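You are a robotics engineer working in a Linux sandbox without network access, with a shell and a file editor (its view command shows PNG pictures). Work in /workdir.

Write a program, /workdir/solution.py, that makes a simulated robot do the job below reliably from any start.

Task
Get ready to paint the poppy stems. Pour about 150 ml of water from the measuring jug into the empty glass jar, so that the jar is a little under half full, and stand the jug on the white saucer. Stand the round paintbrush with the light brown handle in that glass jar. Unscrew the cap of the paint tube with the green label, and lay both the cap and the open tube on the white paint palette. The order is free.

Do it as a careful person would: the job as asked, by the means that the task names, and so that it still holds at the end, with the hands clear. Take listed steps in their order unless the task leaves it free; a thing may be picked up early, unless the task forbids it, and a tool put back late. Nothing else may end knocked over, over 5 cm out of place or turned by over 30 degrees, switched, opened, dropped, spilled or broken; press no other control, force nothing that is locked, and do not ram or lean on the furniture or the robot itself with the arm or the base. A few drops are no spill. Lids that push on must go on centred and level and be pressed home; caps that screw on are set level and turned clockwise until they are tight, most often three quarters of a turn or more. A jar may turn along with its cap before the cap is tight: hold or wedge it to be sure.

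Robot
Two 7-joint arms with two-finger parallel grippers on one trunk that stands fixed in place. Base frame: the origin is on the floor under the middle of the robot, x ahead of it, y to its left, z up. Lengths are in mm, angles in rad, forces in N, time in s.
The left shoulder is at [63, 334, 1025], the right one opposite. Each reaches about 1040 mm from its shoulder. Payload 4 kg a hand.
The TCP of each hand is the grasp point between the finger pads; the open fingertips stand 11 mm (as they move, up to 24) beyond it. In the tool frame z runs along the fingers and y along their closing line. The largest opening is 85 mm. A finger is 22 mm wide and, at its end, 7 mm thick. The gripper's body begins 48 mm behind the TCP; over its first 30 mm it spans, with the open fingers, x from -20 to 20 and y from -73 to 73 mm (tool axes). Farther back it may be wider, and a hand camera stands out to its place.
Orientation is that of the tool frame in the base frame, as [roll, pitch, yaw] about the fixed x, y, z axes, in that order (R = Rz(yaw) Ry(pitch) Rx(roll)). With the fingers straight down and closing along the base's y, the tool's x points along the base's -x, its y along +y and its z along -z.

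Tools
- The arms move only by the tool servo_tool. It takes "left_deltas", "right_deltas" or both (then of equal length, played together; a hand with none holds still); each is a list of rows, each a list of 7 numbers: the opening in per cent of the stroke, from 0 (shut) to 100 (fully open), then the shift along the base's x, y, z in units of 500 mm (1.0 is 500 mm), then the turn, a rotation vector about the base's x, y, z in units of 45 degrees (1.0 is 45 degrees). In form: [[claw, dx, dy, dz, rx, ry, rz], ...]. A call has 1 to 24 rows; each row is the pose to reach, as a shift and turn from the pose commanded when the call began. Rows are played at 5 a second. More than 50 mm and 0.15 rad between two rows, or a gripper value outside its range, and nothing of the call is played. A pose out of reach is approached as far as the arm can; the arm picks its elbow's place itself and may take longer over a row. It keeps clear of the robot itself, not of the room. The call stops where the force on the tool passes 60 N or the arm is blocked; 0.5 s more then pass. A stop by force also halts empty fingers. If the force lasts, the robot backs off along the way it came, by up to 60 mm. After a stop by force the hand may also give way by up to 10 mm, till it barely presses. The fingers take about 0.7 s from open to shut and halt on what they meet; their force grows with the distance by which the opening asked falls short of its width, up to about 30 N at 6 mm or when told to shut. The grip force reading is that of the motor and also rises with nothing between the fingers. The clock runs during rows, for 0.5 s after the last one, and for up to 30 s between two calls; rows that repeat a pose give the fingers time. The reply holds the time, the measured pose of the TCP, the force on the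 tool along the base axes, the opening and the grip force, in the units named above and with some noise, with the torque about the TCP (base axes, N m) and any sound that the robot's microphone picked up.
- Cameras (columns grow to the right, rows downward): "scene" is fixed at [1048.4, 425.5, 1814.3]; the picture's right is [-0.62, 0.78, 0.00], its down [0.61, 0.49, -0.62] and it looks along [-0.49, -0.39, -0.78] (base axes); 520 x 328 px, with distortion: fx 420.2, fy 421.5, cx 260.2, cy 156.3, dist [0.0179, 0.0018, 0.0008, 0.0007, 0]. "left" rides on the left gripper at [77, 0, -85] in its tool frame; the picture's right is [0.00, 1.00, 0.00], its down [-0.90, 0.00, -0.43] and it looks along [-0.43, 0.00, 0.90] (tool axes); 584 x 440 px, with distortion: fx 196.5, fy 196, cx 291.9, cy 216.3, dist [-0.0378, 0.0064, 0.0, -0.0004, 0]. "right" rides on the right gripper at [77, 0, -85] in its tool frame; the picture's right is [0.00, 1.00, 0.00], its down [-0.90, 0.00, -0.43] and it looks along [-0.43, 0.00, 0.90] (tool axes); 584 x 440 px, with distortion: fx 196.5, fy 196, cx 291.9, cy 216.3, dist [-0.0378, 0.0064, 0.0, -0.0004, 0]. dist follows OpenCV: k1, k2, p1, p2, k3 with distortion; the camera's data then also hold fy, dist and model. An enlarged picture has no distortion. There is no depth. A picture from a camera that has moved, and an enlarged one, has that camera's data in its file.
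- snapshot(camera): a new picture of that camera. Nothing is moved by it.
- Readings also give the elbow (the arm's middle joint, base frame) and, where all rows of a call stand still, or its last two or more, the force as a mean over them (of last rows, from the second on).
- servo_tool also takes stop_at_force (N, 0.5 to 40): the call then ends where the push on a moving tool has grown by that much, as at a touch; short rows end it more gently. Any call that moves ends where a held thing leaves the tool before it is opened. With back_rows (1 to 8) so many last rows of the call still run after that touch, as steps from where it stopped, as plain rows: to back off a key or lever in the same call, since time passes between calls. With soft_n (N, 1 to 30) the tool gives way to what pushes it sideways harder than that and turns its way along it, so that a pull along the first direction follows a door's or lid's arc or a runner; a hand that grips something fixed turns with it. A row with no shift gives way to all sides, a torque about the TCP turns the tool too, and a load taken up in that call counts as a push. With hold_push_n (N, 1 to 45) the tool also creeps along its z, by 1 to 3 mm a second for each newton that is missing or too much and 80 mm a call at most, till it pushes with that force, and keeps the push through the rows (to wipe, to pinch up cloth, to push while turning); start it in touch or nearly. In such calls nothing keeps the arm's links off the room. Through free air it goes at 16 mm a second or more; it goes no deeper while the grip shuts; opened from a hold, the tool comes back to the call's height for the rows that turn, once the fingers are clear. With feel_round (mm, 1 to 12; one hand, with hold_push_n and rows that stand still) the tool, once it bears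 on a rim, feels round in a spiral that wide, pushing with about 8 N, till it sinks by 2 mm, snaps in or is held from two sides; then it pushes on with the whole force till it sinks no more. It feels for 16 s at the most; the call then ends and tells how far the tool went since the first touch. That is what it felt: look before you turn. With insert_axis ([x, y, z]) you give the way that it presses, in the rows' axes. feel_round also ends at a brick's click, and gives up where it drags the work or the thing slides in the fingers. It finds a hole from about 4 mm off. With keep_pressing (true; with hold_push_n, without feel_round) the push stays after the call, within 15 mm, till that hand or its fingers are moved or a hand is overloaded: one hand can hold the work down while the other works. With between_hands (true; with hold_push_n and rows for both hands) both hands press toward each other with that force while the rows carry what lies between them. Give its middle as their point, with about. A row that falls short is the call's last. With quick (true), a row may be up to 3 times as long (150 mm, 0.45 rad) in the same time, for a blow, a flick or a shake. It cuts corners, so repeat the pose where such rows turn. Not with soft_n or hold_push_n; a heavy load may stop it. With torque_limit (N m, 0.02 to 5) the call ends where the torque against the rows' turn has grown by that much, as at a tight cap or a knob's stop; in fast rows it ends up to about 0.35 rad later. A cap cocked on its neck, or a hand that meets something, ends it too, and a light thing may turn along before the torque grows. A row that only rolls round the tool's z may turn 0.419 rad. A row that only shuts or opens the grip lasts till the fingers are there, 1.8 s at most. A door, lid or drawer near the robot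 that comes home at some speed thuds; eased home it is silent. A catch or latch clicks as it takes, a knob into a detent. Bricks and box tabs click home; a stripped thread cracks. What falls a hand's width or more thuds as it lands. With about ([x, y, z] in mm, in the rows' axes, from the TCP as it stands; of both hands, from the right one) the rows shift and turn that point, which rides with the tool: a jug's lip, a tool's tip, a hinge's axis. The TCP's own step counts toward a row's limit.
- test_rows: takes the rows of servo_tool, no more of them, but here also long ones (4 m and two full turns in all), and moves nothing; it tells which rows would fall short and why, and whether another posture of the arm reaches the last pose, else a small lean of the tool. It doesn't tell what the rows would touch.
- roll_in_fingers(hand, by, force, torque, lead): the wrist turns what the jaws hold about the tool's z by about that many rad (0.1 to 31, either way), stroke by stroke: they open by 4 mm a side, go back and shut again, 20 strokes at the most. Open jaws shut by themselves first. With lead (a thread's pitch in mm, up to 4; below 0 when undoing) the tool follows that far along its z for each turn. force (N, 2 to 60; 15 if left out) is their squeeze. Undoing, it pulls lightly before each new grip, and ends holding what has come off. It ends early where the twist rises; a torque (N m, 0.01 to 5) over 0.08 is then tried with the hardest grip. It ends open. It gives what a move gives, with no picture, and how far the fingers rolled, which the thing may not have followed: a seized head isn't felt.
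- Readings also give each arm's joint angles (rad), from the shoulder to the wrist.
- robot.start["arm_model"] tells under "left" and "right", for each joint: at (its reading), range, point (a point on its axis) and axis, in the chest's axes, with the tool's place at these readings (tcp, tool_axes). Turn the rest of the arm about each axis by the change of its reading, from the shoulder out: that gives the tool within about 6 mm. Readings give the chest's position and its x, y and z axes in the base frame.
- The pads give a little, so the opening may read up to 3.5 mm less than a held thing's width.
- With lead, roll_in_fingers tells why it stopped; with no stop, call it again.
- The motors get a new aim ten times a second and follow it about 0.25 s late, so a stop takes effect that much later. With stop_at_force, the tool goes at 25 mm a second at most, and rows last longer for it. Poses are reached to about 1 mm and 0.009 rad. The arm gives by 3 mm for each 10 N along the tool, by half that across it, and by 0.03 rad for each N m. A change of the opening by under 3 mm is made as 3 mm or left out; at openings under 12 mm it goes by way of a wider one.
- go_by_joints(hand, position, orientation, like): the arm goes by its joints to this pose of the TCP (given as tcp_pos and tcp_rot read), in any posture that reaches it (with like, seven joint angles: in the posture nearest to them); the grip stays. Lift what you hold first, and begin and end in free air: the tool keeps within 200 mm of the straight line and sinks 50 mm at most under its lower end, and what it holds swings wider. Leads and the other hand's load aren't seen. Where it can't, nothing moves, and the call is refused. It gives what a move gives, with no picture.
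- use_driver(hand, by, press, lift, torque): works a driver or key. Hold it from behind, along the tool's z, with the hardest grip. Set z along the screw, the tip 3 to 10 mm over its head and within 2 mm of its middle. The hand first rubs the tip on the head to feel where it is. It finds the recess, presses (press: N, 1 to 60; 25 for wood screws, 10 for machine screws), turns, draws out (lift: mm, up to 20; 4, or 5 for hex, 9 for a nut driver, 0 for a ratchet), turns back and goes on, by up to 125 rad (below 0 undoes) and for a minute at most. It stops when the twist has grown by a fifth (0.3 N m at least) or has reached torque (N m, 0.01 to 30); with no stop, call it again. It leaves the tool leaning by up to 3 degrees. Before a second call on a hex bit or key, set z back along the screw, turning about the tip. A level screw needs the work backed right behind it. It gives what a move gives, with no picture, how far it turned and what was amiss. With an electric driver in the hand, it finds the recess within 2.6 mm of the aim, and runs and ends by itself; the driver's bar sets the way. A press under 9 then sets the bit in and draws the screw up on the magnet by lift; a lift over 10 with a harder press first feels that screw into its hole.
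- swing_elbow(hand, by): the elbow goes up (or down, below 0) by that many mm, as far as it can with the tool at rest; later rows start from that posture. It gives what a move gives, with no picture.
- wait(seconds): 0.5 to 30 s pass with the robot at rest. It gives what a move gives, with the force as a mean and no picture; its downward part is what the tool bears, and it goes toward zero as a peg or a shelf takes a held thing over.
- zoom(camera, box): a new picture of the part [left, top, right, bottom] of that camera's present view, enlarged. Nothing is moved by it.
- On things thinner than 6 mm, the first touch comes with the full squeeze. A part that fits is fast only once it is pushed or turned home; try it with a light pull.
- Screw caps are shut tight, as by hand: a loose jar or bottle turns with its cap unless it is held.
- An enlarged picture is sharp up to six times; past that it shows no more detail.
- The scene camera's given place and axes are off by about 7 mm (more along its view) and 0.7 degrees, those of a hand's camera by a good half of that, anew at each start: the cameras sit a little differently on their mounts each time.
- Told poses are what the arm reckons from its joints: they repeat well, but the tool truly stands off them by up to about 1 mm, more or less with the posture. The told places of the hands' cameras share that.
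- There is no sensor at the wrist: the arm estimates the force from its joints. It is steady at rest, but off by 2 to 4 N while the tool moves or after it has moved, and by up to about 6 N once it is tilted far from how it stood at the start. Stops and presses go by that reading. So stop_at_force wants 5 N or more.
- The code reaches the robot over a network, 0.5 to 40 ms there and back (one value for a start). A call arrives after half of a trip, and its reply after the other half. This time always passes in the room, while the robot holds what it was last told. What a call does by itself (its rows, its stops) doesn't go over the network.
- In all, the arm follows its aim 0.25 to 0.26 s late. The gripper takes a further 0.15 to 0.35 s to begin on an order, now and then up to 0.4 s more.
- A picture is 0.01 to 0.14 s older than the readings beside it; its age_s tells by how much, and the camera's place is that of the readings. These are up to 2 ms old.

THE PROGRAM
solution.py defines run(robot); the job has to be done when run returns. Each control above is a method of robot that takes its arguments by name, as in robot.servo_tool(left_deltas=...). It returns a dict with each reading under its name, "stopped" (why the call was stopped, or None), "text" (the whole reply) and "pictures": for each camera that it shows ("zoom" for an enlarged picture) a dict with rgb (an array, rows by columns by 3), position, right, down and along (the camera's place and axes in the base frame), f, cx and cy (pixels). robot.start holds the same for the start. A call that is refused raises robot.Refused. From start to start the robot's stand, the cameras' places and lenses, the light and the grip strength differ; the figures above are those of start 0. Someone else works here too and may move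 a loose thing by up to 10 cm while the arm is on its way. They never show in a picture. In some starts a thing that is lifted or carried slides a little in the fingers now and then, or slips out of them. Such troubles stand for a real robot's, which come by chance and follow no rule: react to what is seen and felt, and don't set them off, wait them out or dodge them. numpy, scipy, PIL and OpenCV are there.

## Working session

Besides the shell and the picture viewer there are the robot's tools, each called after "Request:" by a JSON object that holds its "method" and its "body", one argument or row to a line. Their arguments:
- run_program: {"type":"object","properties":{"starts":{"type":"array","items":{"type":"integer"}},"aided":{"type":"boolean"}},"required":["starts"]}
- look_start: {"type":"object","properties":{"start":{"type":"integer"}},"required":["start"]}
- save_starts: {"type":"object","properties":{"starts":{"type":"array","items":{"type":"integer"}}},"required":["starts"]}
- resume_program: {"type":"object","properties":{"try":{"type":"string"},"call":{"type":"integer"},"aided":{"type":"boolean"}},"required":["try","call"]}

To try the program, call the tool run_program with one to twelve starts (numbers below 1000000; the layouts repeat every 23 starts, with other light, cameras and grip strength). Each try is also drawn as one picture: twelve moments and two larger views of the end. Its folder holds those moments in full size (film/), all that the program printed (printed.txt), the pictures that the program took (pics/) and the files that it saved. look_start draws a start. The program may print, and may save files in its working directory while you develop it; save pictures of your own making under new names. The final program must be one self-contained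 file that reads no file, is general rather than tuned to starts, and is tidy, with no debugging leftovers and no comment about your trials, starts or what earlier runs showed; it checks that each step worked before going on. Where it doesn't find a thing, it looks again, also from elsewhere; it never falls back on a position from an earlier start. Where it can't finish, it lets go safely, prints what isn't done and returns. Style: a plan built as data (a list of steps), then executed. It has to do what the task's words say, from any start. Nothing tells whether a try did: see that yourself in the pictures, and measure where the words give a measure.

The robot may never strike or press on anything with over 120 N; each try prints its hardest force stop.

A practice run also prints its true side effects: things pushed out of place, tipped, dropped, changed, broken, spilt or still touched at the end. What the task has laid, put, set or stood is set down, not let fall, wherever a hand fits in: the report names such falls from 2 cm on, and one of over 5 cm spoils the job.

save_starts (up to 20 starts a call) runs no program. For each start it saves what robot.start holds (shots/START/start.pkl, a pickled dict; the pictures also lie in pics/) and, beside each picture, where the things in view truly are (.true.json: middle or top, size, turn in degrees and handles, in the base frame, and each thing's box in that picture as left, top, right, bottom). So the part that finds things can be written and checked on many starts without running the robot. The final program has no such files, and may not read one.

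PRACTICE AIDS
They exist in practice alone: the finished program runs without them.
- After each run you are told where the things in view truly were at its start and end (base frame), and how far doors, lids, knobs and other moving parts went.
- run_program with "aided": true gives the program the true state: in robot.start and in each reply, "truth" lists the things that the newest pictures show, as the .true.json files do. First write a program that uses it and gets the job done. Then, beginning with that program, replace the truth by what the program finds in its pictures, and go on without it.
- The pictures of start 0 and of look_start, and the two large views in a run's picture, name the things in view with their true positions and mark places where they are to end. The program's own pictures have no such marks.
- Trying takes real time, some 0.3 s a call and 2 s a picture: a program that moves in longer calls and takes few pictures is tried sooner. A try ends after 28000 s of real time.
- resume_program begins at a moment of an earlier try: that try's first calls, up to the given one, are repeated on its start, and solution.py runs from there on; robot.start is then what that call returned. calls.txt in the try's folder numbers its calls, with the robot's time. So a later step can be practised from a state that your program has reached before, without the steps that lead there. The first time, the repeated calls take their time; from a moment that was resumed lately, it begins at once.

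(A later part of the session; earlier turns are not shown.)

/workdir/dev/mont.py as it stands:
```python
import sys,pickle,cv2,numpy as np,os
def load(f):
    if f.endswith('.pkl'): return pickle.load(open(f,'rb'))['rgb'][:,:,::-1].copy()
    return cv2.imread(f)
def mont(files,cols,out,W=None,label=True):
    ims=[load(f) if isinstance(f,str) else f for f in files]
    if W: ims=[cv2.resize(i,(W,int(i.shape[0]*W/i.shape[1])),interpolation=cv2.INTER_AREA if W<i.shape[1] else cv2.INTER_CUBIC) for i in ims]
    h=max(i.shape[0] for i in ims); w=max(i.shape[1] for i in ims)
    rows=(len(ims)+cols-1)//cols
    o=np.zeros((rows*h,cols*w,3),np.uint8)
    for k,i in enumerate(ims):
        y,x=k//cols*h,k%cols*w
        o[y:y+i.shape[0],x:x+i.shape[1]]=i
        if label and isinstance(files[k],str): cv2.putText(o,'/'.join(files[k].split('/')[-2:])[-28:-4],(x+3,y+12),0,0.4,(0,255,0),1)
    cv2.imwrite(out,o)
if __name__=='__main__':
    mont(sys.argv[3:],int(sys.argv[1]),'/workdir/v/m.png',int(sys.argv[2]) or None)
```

View /workdir/v/m.png

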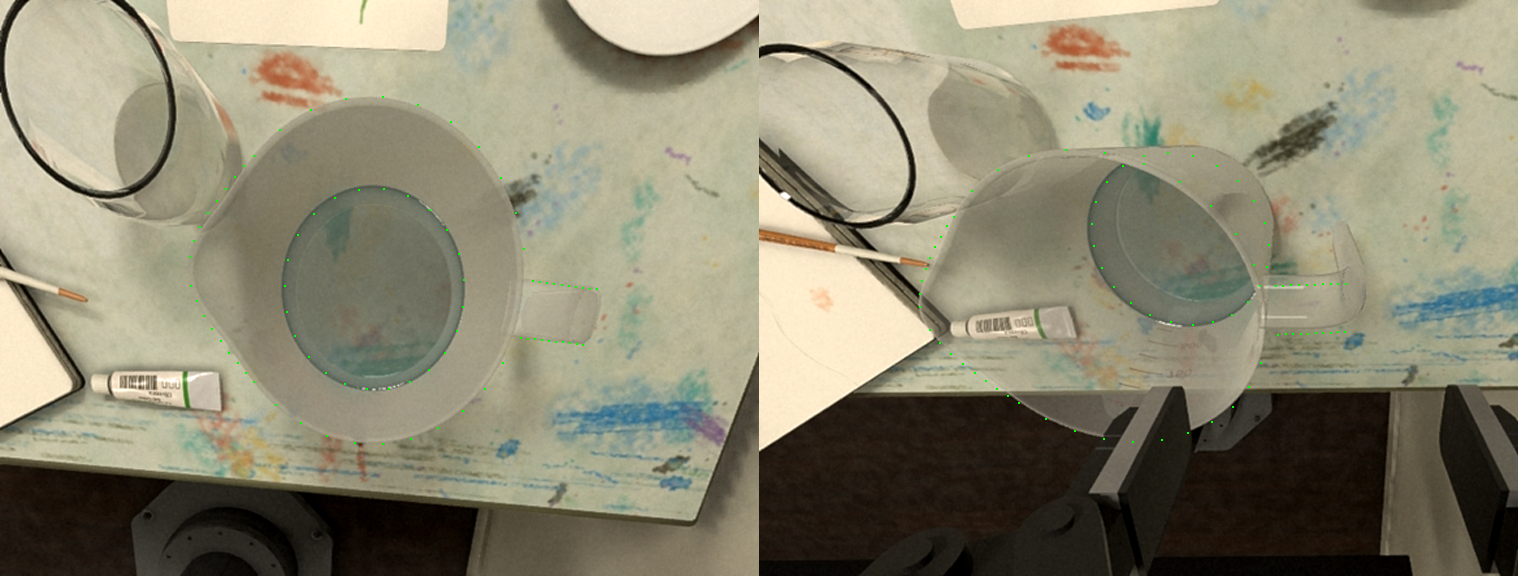

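```bash
cd /workdir; wc -l src/*.py dev/tail.py dev/lib.py; cat src/a_geometry.py src/b_view.py
```

```text
   90 src/a_geometry.py
   41 src/b_view.py
  239 src/c_shapes.py
   82 src/d_calib.py
  171 src/e_robot.py
  125 src/f_studio.py
  328 src/g_steps.py
   69 dev/tail.py
   32 dev/lib.py
 1177 total
"""Get ready to paint: fill the jar, stand the jug and the brush, open the green tube.

Lengths are in mm, angles in degrees (joint angles in rad), volumes in ml.
A pose is a 4 x 4 matrix; unless said otherwise it is given in the base frame.
"""
from dataclasses import dataclass
from typing import Callable

import cv2
import numpy as np
from scipy.optimize import brentq, least_squares
from scipy.spatial.transform import Rotation


class Failed(Exception):
    """A step did not work; the text says what was seen or felt."""


# ---------------------------------------------------------------- geometry

X, Y, Z = np.eye(3)


def unit(v):
    return np.asarray(v, float) / np.linalg.norm(v)


def heading(angle):
    a = np.radians(angle)
    return np.stack([np.cos(a), np.sin(a), 0 * a], -1)


def azimuth(v):
    return np.degrees(np.arctan2(v[1], v[0]))


def pose(position=(0, 0, 0), axes=np.eye(3)):
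    position, axes = np.asarray(position, float), np.asarray(axes, float)
    out = np.zeros(np.broadcast_shapes(position.shape[:-1], axes.shape[:-2]) + (4, 4))
    out[..., :3, :3], out[..., :3, 3], out[..., 3, 3] = axes, position, 1
    return out


def turn(vector):
    return pose(axes=Rotation.from_rotvec(vector, degrees=True).as_matrix())


def nudge(change):
    """The pose for a shift (three numbers) and a turn (three more)."""
    return pose(change[..., :3]) @ turn(change[..., 3:6])


def frame(position, z, x):
    """The pose with this z axis whose x axis points as nearly as it can along x."""
    z = unit(z)
    x = unit(x - z * np.dot(x, z))
    return pose(position, np.column_stack([x, np.cross(z, x), z]))


def place(p):
    return p[..., :3, 3]


def yaw(p):
    return azimuth(p[:3, 0])


def carry(p, points):
    return np.asarray(points, float) @ np.swapaxes(p[..., :3, :3], -1, -2) + (
        place(p)[..., None, :] if p.ndim > 2 else place(p))


def difference(a, b):
    """The shift and the rotation vector, in base axes, that lead from pose a to pose b."""
    spin = Rotation.from_matrix(b[:3, :3] @ a[:3, :3].T).as_rotvec(degrees=True)
    return place(b) - place(a), spin


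def apart(a, b):
    """The horizontal distance between two points."""
    return float(np.hypot(*(np.asarray(a) - b)[:2]))


def hand_down(position, camera_side, lean=0, toward=0):
    """A tool pose with the fingers down, or leaning so that they point toward an azimuth."""
    down = frame((0, 0, 0), -Z, heading(camera_side))
    return pose(position) @ turn(lean * heading(toward - 90)) @ down


inverse = np.linalg.inv


# ---------------------------------------------------------------- pictures

# The channels of View.image are logarithms, so differences don't depend on light or colour cast.
CHANNELS = np.array([[1 / 3, 1 / 3, 1 / 3], [1, -1, 0], [0.5, 0.5, -1]], np.float32)
LIGHTER, REDDER, YELLOWER = np.eye(3)


class View:
    """A picture without distortion, and the pose of the hand whose camera took it."""

    def __init__(self, picture, tool, mount_error):
        colours = np.log(picture["rgb"].astype(np.float32) + 12) @ CHANNELS.T
        self.image = cv2.GaussianBlur(colours, (0, 0), 1.0)
        self.focal, self.centre = picture["f"], np.array([picture["cx"], picture["cy"]])
        axes = np.column_stack([picture[k] for k in ("right", "down", "along")])
        self.tool, self.mount = tool, inverse(tool) @ pose(picture["position"], axes)
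        self.correct(mount_error)

    def correct(self, mount_error):
        self.camera = self.tool @ self.mount @ nudge(mount_error)

    def project(self, points):
        local = (points - place(self.camera)) @ self.camera[:3, :3]
        return self.centre + self.focal * local[..., :2] / np.maximum(local[..., 2:], 1)

    def rays(self, pixels):
        local = np.c_[(pixels - self.centre) / self.focal, np.ones(len(pixels))]
        return local @ self.camera[:3, :3].T / np.linalg.norm(local, axis=1, keepdims=True)

    def sample(self, points):
        """The colours at a 2-D array of points; NaN where a point is out of the picture."""
        pixels = self.project(points).clip(-9, 9999).astype(np.float32)
        return cv2.remap(self.image, pixels, None, cv2.INTER_LINEAR, borderValue=(np.nan,) * 3)


def grid(centre, half, step):
    """A level square of points; x grows along its rows and y down its columns."""
    steps = np.arange(-half, half, step)
    return centre + steps[None, :, None] * X + steps[:, None, None] * Y
```

```bash
cd /workdir; cat src/c_shapes.py
```

```text
# ---------------------------------------------------------------- what the things look like

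# The colour step (lighter, redder, yellower) from the outside of an edge to its inside.
ANY = (0, 0, 0)
DARK = (-1.0, 0, 0)
WHITE = (0.15, 0, 0)
WATER = (-0.15, -0.08, -0.06)
GREEN = (-0.6, -0.42, 0.42)
BROWN = (-0.33, 0.25, 0.35)


def agreement(across, along, expected):
    """How well the colour steps across and along edges agree with the expected ones: -1 to 1."""
    weights = np.array([1, 2, 2], np.float32)
    across, along, expected = (np.asarray(c, np.float32) * weights for c in (across, along, expected))
    dot = lambda a, b: np.einsum("...k,...k", a, b)
    size, clutter, wanted = (np.sqrt(dot(c, c)) for c in (across, along, expected))
    right = dot(across, expected) / np.maximum(wanted, 1e-6)
    wrong = np.sqrt(abs(size ** 2 - right ** 2))
    coloured = (right - 0.5 * wrong) / (size + 0.25 * wanted + 1e-6)
    plain = (size - clutter) / (size + clutter + 0.04)
    return np.nan_to_num(np.where(wanted > 0, coloured, plain))


def edge(start, end, count, expected=ANY, depth=9):
    """Samples of an edge that has its inside on the left, seen from above, and is so deep."""
    along = unit(np.subtract(end, start))
    return [(p, unit(np.cross(along, Z)), along, expected, depth) for p in np.linspace(start, end, count)]


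def ridge(start, end, count):
    """Samples of a thin bright line."""
    return edge(start, end, count, WHITE, 0) + edge(end, start, count, WHITE, 0)


def circle(radius, z, count, expected=ANY, depth=9, outward=1, within=np.eye(4)):
    axes = within[:3, :3]
    return [(carry(within, radius * h + z * Z), axes @ h * outward, axes @ np.cross(Z, h), expected, depth)
            for h in heading(np.linspace(0, 360, count, endpoint=False))]


def mirrored(samples):
    flip = np.array([1, -1, 1])
    return samples + [(p * flip, outward * flip, along * flip, *rest) for p, outward, along, *rest in samples]


class Shape:
    """A thing's edges, in a frame that has z up from its support and x along its length."""

    def __init__(self, name, samples, marks=(), step=2, turn_step=360, least=0.4, lift=0):
        self.name = name
        self.points, self.outward, self.along, self.expected, self.depth = map(np.array, zip(*samples, *marks))
        self.marks = slice(-len(marks), None)   # the edges that tell it from things like it
        self.step, self.turn_step = step, turn_step
        self.least = least                      # the score from which it counts as seen
        self.lift = lift                        # how high above the table it may lie

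    def agreements(self, view, poses, reach=0.0):
        distance = np.linalg.norm(carry(poses[0], self.points[0]) - place(view.camera))
        reach = max(reach, 1.8 * distance / view.focal)
        inside = self.points - self.outward * np.minimum(self.depth, reach)[:, None]
        outside = self.points + self.outward * reach
        sideways = self.along * reach
        a, b, c, d = (view.sample(carry(poses, points))
                      for points in (inside, outside, self.points + sideways, self.points - sideways))
        return agreement(a - b, c - d, self.expected)

    def score(self, view, at):
        """How surely the view shows the shape at this pose; what is out of view counts as 0."""
        agreements = self.agreements(view, at[None])[0]
        return float(min(agreements.mean(), agreements[self.marks].mean()))

    def spread(self, shift, lift=0):
        """Room for a fit of the shape lying level: this far sideways, and a turn to match."""
        return shift, shift, lift, 0, 0, self.turn_step % 360 * shift / 4


JAR_HEIGHT, JAR_MOUTH, JAR_RADIUS = 105, 32, 38
JUG_HEIGHT, JUG_RADIUS, JUG_SPOUT = 145, 59.7, 71
SAUCER_FLOOR, PALETTE_FLOOR = 9, 10
TUBE_AXIS, TUBE_CAP, BRUSH_HALF = 8, 37.5, 82


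def jug_inside(height):
    return 47.6 + 0.0615 * height


def jug_shape(level):
    radius = lambda a: JUG_RADIUS + np.interp(a, [0, 6, 12, 20, 30, 42], [11.3, 10.5, 8.3, 5, 2, 0])
    at = lambda a: radius(a) * heading(a) + JUG_HEIGHT * Z
    rim = [edge(at(a), at(a + 0.5), 1)[0] for a in np.r_[np.linspace(4, 40, 9), np.linspace(52, 160, 10)]]
    handle = edge((-63, 10.4, 140), (-90, 10.4, 138), 10)
    return Shape("measuring jug", mirrored(rim + handle) + circle(jug_inside(level), level, 24, WATER),
                 step=2.5, turn_step=10, least=0.3)


JUG = jug_shape(46)
JAR = Shape("glass jar", circle(35, JAR_HEIGHT, 24, DARK, 1.5) + circle(32, JAR_HEIGHT, 24, DARK, 1.5, -1))
SAUCER = Shape("saucer", circle(74.5, 20, 60, WHITE) + circle(30.5, 9, 16), step=2.5)
TUBE = Shape(
    "paint tube",
    mirrored(edge((27, 8.6, 8), (-36, 12.2, 5), 8) + edge((41, 6.2, 9), (34, 6.2, 9), 3)
             + edge((43, 1.5, 10), (43, 4, 10), 2) + edge((-38, 9, 5), (-38, 3, 5), 2)),
    mirrored(edge((-16, 1, 10), (-16, 9, 8), 4, GREEN, 1.5) + edge((-19, 9, 8), (-19, 1, 10), 4, GREEN, 1.5)),
    turn_step=10, lift=18)
BRUSH = Shape(
    "paintbrush",
    mirrored(edge((36, 3.3, 3.5), (-27, 3.1, 3.5), 10, BROWN, 3) + edge((-32, 2.9, 3.5), (-64, 2.1, 3.5), 4, ANY, 2)
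             + edge((75, 2, 3.5), (66, 3.1, 3.5), 4, DARK, 2)),
    mirrored(edge((-69, 2, 3.5), (-80, 1.6, 3.5), 3, BROWN, 1.7) + edge((-29, 1, 5), (-29, 0.3, 5), 2, BROWN)
             + edge((-67, 0.2, 5), (-67, 0.6, 5), 2, BROWN)),
    turn_step=3, lift=18)
TUBE_END = Shape("paint tube", circle(6.1, 43, 32, within=frame(9 * Z, X, Y)))
CAP = Shape("cap", circle(6.1, 10, 32), step=1, least=0.4)
PALETTE = Shape(
    "palette",
    mirrored(edge((105, 162, 21), (-100, 162, 21), 8) + edge((-116, 145, 21), (-116, 10, 21), 6)
             + ridge((109, 10, 21), (109, 150, 21), 4) + ridge((100, 119, 21), (-68, 119, 21), 5)
             + ridge((-73, 112, 21), (-73, 12, 21), 4) + ridge((100, 0, 21), (-100, 0, 21), 4)
             + sum((ridge((-105, y, 21), (-82, y, 21), 2) for y in (34, 68, 102)), [])),
    step=3, turn_step=2, least=0.3)


def search(view, shape, table, keep=4):
    """Rough poses at which the view may show the shape standing on the table."""
    ray = view.rays(np.array(view.image.shape[1::-1])[None] / 2)[0]
    height = view.camera[2, 3] - table
    centre = place(view.camera) + ray * height / max(-ray[2], 0.5)
    margin = int(np.linalg.norm(shape.points[:, :2], axis=1).max() / shape.step) + 2
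    half = min(420, 0.65 * height * view.image.shape[1] / view.focal)
    points = grid(np.r_[centre[:2], table + shape.lift / 2], half + margin * shape.step, shape.step)
    layers, responses = {}, {}

    def response(z, expected, depth, direction):
        key = z, expected, depth, direction
        if z not in layers:
            layers[z] = view.sample(points + z * Z)
        if key not in responses:
            shifts = heading(direction + np.array([0, 180, 90, 270])) * [[0.8 if depth else 0], [1], [1], [1]]
            a, b, c, d = (cv2.warpAffine(layers[z], np.c_[np.eye(2), shift[:2]], points.shape[:2])
                          for shift in shifts)
            responses[key] = agreement(a - b, c - d, expected)
        return responses[key]

    size = len(points) - 2 * margin
    best, best_angle = np.full((size, size), -np.inf, np.float32), np.zeros((size, size))
    for angle in range(0, 360, shape.turn_step):
        total = np.zeros_like(best)
        for point, outward, expected, depth in zip(carry(turn(angle * Z), shape.points),
                                                   shape.outward, shape.expected, shape.depth):
            x, y = margin + np.round(point[:2] / shape.step).astype(int)
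            direction = round((azimuth(outward) + angle) / 30) % 12 * 30
            total += response(round(point[2] / 7) * 7, tuple(expected), depth > 0, direction)[y:y + size, x:x + size]
        best_angle[total > best] = angle
        best = np.maximum(best, total)
    found = []
    for _ in range(keep):
        y, x = np.unravel_index(best.argmax(), best.shape)
        found.append(pose(points[y + margin, x + margin]) @ turn(best_angle[y, x] * Z))
        cv2.circle(best, (int(x), int(y)), int(20 / shape.step), -1e9, -1)
    return found


def maximise(objective, spread, rounds=16, tries=300):
    """Cross-entropy search about zero; the objective is told how coarsely to look, in mm."""
    random = np.random.default_rng(0)
    mean, cover = np.zeros(len(spread)), np.diag(np.square(spread, dtype=float))
    for k in range(rounds):
        changes = random.multivariate_normal(mean, cover, tries, method="eigh")
        elite = changes[np.argsort(-objective(changes, 3 * 0.75 ** k))[:tries // 10]]
        mean, cover = elite.mean(0), 0.4 * cover + 0.6 * np.cov(elite.T)
    return mean


def fit(sightings, guess, spread, **effort):
    """The pose near the guess at which each (view, shape) of the sightings agrees best."""
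    def objective(changes, reach):
        poses = guess @ nudge(changes)
        return sum(shape.agreements(view, poses, reach).mean(1) for view, shape in sightings)
    return guess @ nudge(maximise(objective, spread, **effort))


def locate(views, shape, table):
    """Candidates for where the shape stands, the likeliest first."""
    scored = []
    for view in views:
        for guess in search(view, shape, table):
            guess = fit([(view, shape)], guess, shape.spread(3), rounds=7, tries=100)
            if shape.score(view, guess) > shape.least / 2:
                guess = fit([(other, shape) for other in views], guess, shape.spread(3, shape.lift / 3), tries=120)
                scores = sorted(shape.score(other, guess) for other in views)
                scored.append((np.mean(scores[-3:]), guess))
    return sorted(scored, key=lambda pair: -pair[0])


# ---------------------------------------------------------------- water

JAR_INSIDE, JAR_FLOOR = 35, 3


def jar_volume(level):
    return max(0.0, np.pi * JAR_INSIDE ** 2 * (level - JAR_FLOOR) / 1000)


def jug_volume(level):
    heights = np.linspace(2.5, level, 50)
    return float(np.mean(np.pi * jug_inside(heights) ** 2) * (level - 2.5) / 1000)


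def retained(tilt):
    """How much water the jug holds at this tilt."""
    heights = np.linspace(2.5, JUG_HEIGHT, 200)
    radii = jug_inside(heights)
    shore = np.clip((63 - (JUG_HEIGHT - heights) / np.tan(np.radians(tilt))) / radii, -1, 1)
    areas = radii ** 2 * (np.arccos(shore) - shore * np.sqrt(1 - shore ** 2))
    return float(areas.mean() * (JUG_HEIGHT - 2.5) / 1000)


def tilt_to_retain(volume):
    return brentq(lambda tilt: retained(tilt) - np.clip(volume, 10, 1000), 10, 89)


def water_disc(view, vessel, radius, highest):
    """The height in the vessel at which a disc of water of this radius is seen, and its score."""
    disc = Shape("water", circle(radius, 0, 72, WATER))
    tried = vessel @ pose([(x, y, z) for z in np.arange(-5, highest, 1.5) for x in (-2, 0, 2) for y in (-2, 0, 2)])
    found = fit([(view, disc)], tried[disc.agreements(view, tried, 0.8).mean(1).argmax()], (0.5, 0.5, 1.5, 0, 0, 0))
    return found[2, 3] - vessel[2, 3], disc.score(view, found)


def jug_level(view, jug):
    """The water's level in the jug, seen from above; the jug widens toward its rim."""
    seeming, score = water_disc(view, jug, 50, 120)
    if score < 0.4:
        raise Failed("no water is seen in the jug")
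    camera = view.camera[2, 3] - jug[2, 3]
    return brentq(lambda h: jug_inside(h) / (camera - h) - 50 / (camera - seeming), -50, 160)
```

```bash
cd /workdir; cat src/d_calib.py src/e_robot.py
```

```text
# ---------------------------------------------------------------- camera calibration

def match_texture(views, centre, step=0.9, patch=13, reach=26):
    """The pixels (marks x views x 2, NaN where unseen) of marks on and near the table top."""
    points = grid(centre, 270, step)
    edge = patch + reach
    maps, valid = [], []
    for view in views:
        grey = view.sample(points)[..., 0]
        seen = np.isfinite(grey)
        grey = np.where(seen, grey, np.nanmedian(grey))
        maps.append(cv2.GaussianBlur(grey, (0, 0), 0.8) - cv2.GaussianBlur(grey, (0, 0), 6))
        valid.append(cv2.erode(seen.astype(np.uint8), np.ones((31, 31))))
    shared = np.pad((np.sum(valid, 0) >= 3)[edge:-edge, edge:-edge], edge)
    marks = []
    for first, own in enumerate(maps):
        corners = cv2.goodFeaturesToTrack(own.clip(-0.15, 0.15), 120, 0.01, 16,
                                          mask=valid[first] * shared, blockSize=11)
        for x, y in [] if corners is None else corners[:, 0].astype(int):
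            template = own[y - patch:y + patch + 1, x - patch:x + patch + 1]
            mark = np.full((len(views), 2), np.nan)
            for k, other in enumerate(maps):
                window = other[y - edge:y + edge + 1, x - edge:x + edge + 1]
                shift = peak(cv2.matchTemplate(window, template, cv2.TM_CCOEFF_NORMED))
                if shift is not None and valid[k][y + int(shift[1]), x + int(shift[0])]:
                    mark[k] = views[k].project(points[y, x] + np.r_[shift * step, 0])
            if np.isfinite(mark[:, 0]).sum() >= 3:
                marks.append(mark)
    return np.array(marks).reshape(-1, len(views), 2)


def peak(match):
    """How far a clear, sharp peak lies from the middle of a correlation map, or None."""
    j, i = np.unravel_index(match.argmax(), match.shape)
    if match[j, i] < 0.8 or min(i, j) == 0 or max(i, j) == len(match) - 1:
        return None
    c = match[j - 1:j + 2, i - 1:i + 2]
    slope = np.array([c[1, 2] - c[1, 0], c[2, 1] - c[0, 1]]) / 2
    twist = (c[0, 0] + c[2, 2] - c[0, 2] - c[2, 0]) / 4
    bend = np.array([[c[1, 0] + c[1, 2] - 2 * c[1, 1], twist],
                     [twist, c[0, 1] + c[2, 1] - 2 * c[1, 1]]])
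    if np.linalg.eigvalsh(bend)[1] > -0.01:
        return None
    return np.array([i, j]) - len(match) // 2 - np.linalg.solve(bend, slope)


def triangulate(views, marks):
    """Where the marks are, and by how much their rays miss them."""
    seen = np.isfinite(marks[..., 0])
    rays = np.stack([v.rays(np.nan_to_num(marks[:, k])) for k, v in enumerate(views)], 1)
    origins = np.array([place(v.camera) for v in views])
    across = (np.eye(3) - rays[..., None] * rays[..., None, :]) * seen[..., None, None]
    points = np.linalg.solve(across.sum(1), np.einsum("nkij,kj->ni", across, origins)[..., None])[..., 0]
    misses = np.einsum("nkij,nkj->nki", across, points[:, None] - origins)
    return points, misses.reshape(len(marks), -1)


def calibrate(views, centre):
    """How the camera that took these views truly sits on its hand, and the table's height."""
    marks = match_texture(views, centre)
    if len(marks) < 30:
        raise Failed("too little of the table is in view")

    def misses(error):
        for view in views:
            view.correct(error)
        return triangulate(views, marks)[1]

    error = np.zeros(6)
    for scale in (4, 2, 1, 0.5, 0.4, 0.4):
        weights = 1 / np.hypot(1, np.linalg.norm(misses(error), axis=1, keepdims=True) / scale) ** 2
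        error = least_squares(lambda e: np.r_[(misses(e) * weights).ravel(), e * np.repeat([0.02, 0.1], 3)],
                              error, max_nfev=3).x
    good = np.linalg.norm(misses(error), axis=1) < 1.2
    if good.sum() < 20:
        raise Failed("the views of the table don't agree")
    heights = np.sort(triangulate(views, marks)[0][good, 2])
    crowd = (abs(heights[:, None] - heights) < 1.5).sum(1)
    lowest = heights[crowd >= crowd.max() / 3][0]
    return error, float(np.median(heights[abs(heights - lowest - 1) < 2.5]))


# ---------------------------------------------------------------- the robot

STROKE = 85          # the largest opening
FINGERTIPS = 23      # beyond the TCP, with the fingers nearly shut
ROW_TIME = 0.2


class Arm:
    """The kinematics of one arm."""

    def __init__(self, start, side):
        model = start["arm_model"][side]
        chest = pose(start["chest position"], np.transpose(start["chest axes"]))
        self.zero, self.limits = np.array(model["at"]), np.array(model["range"])
        self.points = carry(chest, model["point"])
        self.axes = np.array([unit(chest[:3, :3] @ axis) for axis in model["axis"]])
        self.tool = chest @ frame(model["tcp"], model["tool_axes"][2], np.array(model["tool_axes"][0]))
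        self.shoulder = self.points[1]

    def forward(self, joints):
        """The tool's pose, and a point and the direction of each joint's axis."""
        total, points, axes = np.eye(4), [], []
        for point, axis, angle in zip(self.points, self.axes, joints - self.zero):
            points.append(carry(total, point))
            axes.append(total[:3, :3] @ axis)
            spin = cv2.Rodrigues(axis * angle)[0]
            total = total @ pose(point - spin @ point, spin)
        return total @ self.tool, np.array(points), np.array(axes)

    def solve(self, target, like):
        joints = like
        for _ in range(40):
            tool, points, axes = self.forward(joints)
            shift, spin = difference(tool, target)
            error = np.r_[shift / 300, np.radians(spin)]
            jacobian = np.vstack([np.cross(axes, place(tool) - points).T / 300, axes.T])
            back = jacobian.T @ inverse(jacobian @ jacobian.T + 1e-4 * np.eye(6))
            change = back @ error + 0.3 * (np.eye(7) - back @ jacobian) @ (like - joints)
            joints = np.clip(joints + change / max(1, abs(change).max() / 0.4), *self.limits.T)
        return joints if np.linalg.norm(error) < 0.005 else None

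    def postures(self, target, now):
        """Joint angles that reach the target, the most comfortable first, with their costs."""
        wrist = place(target) - 310 * target[:3, 2] - self.shoulder
        found = []
        for roll, spin in ((0, 0), (0, 2.4), (1.3, 0), (1.3, 2.4), (1.3, -2.4),
                           (0, -2.4), (-1.3, 0), (-1.3, -2.4), (-1.3, 2.4)):
            joints = self.solve(target, np.array([-np.radians(azimuth(wrist)), 0.6, 0, 1.2, roll, 1.3, spin]))
            if joints is not None:
                room = np.minimum(joints - self.limits[:, 0], self.limits[:, 1] - joints)
                elbow_out = abs(self.forward(joints)[1][3, 1]) - abs(self.shoulder[1])
                cost = (8 * np.sum(np.maximum(0, 0.5 - room) ** 2) + 0.05 * np.sum((joints - now) ** 2)
                        + 0.5 * joints[2] ** 2 + 0.1 * joints[4] ** 2 + 0.1 * max(0, elbow_out - 95))
                found.append((cost, joints))
        return sorted(found, key=lambda pair: pair[0])


class Link:
    """The robot and its newest readings."""

    def __init__(self, robot):
        self.robot, self.readings = robot, robot.start

    def call(self, name, **arguments):
        try:
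            reply = getattr(self.robot, name)(**arguments)
        except self.robot.Refused as refusal:
            raise Failed(f"{name} was refused: {refusal}") from refusal
        if "left_tcp_pos" in reply:
            self.readings = reply
        return reply


class Hand:
    """One arm with its gripper and its camera."""

    def __init__(self, link, side):
        self.link, self.side = link, side
        self.arm = Arm(link.robot.start, side)
        self.mount_error = np.zeros(6)
        self.lens = View(link.robot.start["pictures"][side], self.pose, self.mount_error)
        self.opening = STROKE
        self.load = None      # the shape of what it holds
        self.hold = None      # the pose of that in the tool's frame

    def reading(self, name):
        return self.link.readings[f"{self.side}_{name}"]

    @property
    def pose(self):
        return pose(self.reading("tcp_pos"), Rotation.from_euler("xyz", self.reading("tcp_rot")).as_matrix())

    @property
    def gap(self):
        return self.reading("finger_gap")

    @property
    def squeeze(self):
        return self.reading("finger_force")

    def postures(self, target):
        return self.arm.postures(target, np.array(self.reading("joint angles")))

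    def servo(self, poses, touch=None):
        """Play one row for each pose. Tells whether the move ended in a touch."""
        poses = list(poses)
        options = {"stop_at_force": touch} if touch else {}
        origin = self.pose
        while poses:
            part, poses = poses[:24], poses[24:]
            changes = (difference(origin, target) for target in part)
            rows = [np.r_[100 * self.opening / STROKE, shift / 500, spin / 45].tolist() for shift, spin in changes]
            stopped = self.link.call("servo_tool", **{f"{self.side}_deltas": rows}, **options)["stopped"]
            if stopped and touch and "as much as was asked" in stopped:
                return True
            if stopped:
                raise Failed(stopped.split(";")[0])
            origin = part[-1]
        return False

    def move(self, target, speed=150, spin_speed=30, touch=None):
        """Go straight to the target. Tells whether the move ended in a touch."""
        origin = self.pose
        shift, spin = difference(origin, target)
        rows = int(max(np.linalg.norm(shift) / speed, np.linalg.norm(spin) / spin_speed) / ROW_TIME) + 1
        shares = np.r_[np.arange(1, rows + 1) / rows, 1]
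        return self.servo([pose(place(origin) + s * shift) @ turn(s * spin) @ pose(axes=origin[:3, :3])
                           for s in shares], touch)

    def shift(self, by, **options):
        return self.move(pose(by) @ self.pose, **options)

    def swing(self, target):
        """Go to the target by the joints; both ends have to lie in free air."""
        trouble = Failed(f"the {self.side} arm can't reach {place(target).round()}")
        angles = Rotation.from_matrix(target[:3, :3]).as_euler("xyz")
        for _, joints in self.postures(target)[:3]:
            try:
                reply = self.link.call("go_by_joints", hand=self.side, position=place(target).tolist(),
                                       orientation=angles.tolist(), like=joints.tolist())
            except Failed as refusal:
                trouble = refusal
                continue
            if reply["stopped"]:
                raise Failed(reply["stopped"].split(";")[0])
            return
        raise trouble

    def grip(self, opening):
        self.opening = float(np.clip(opening, 0, STROKE))
        self.servo([self.pose] * 4)

    def look(self, point=None, span=None):
        """A picture of what lies clear of the fingers, or of a span about a point."""
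        size = np.array(self.lens.image.shape[1::-1])
        if point is None:
            corner, extent = size * [0.2, 0], size * [0.6, 0.57]
        else:
            local = carry(inverse(self.pose @ self.lens.mount), point)
            depth = max(local[2], 30)
            extent = size * np.clip(span * self.lens.focal / depth / size[0], 1 / 6, 1)
            corner = np.clip(self.lens.centre + self.lens.focal * local[:2] / depth - extent / 2, 0, size - extent)
        box = np.floor(np.r_[corner, corner + extent]).tolist()
        return View(self.link.call("zoom", camera=self.side, box=box)["pictures"]["zoom"], self.pose, self.mount_error)

    def facing(self, point, distance, camera_side, lean=0, toward=0):
        """The tool's pose that puts the camera at this distance from the point, along the fingers."""
        tool = hand_down((0, 0, 0), camera_side, lean, toward)
        return pose(point - carry(tool, place(self.lens.mount) + distance * Z)) @ tool
```

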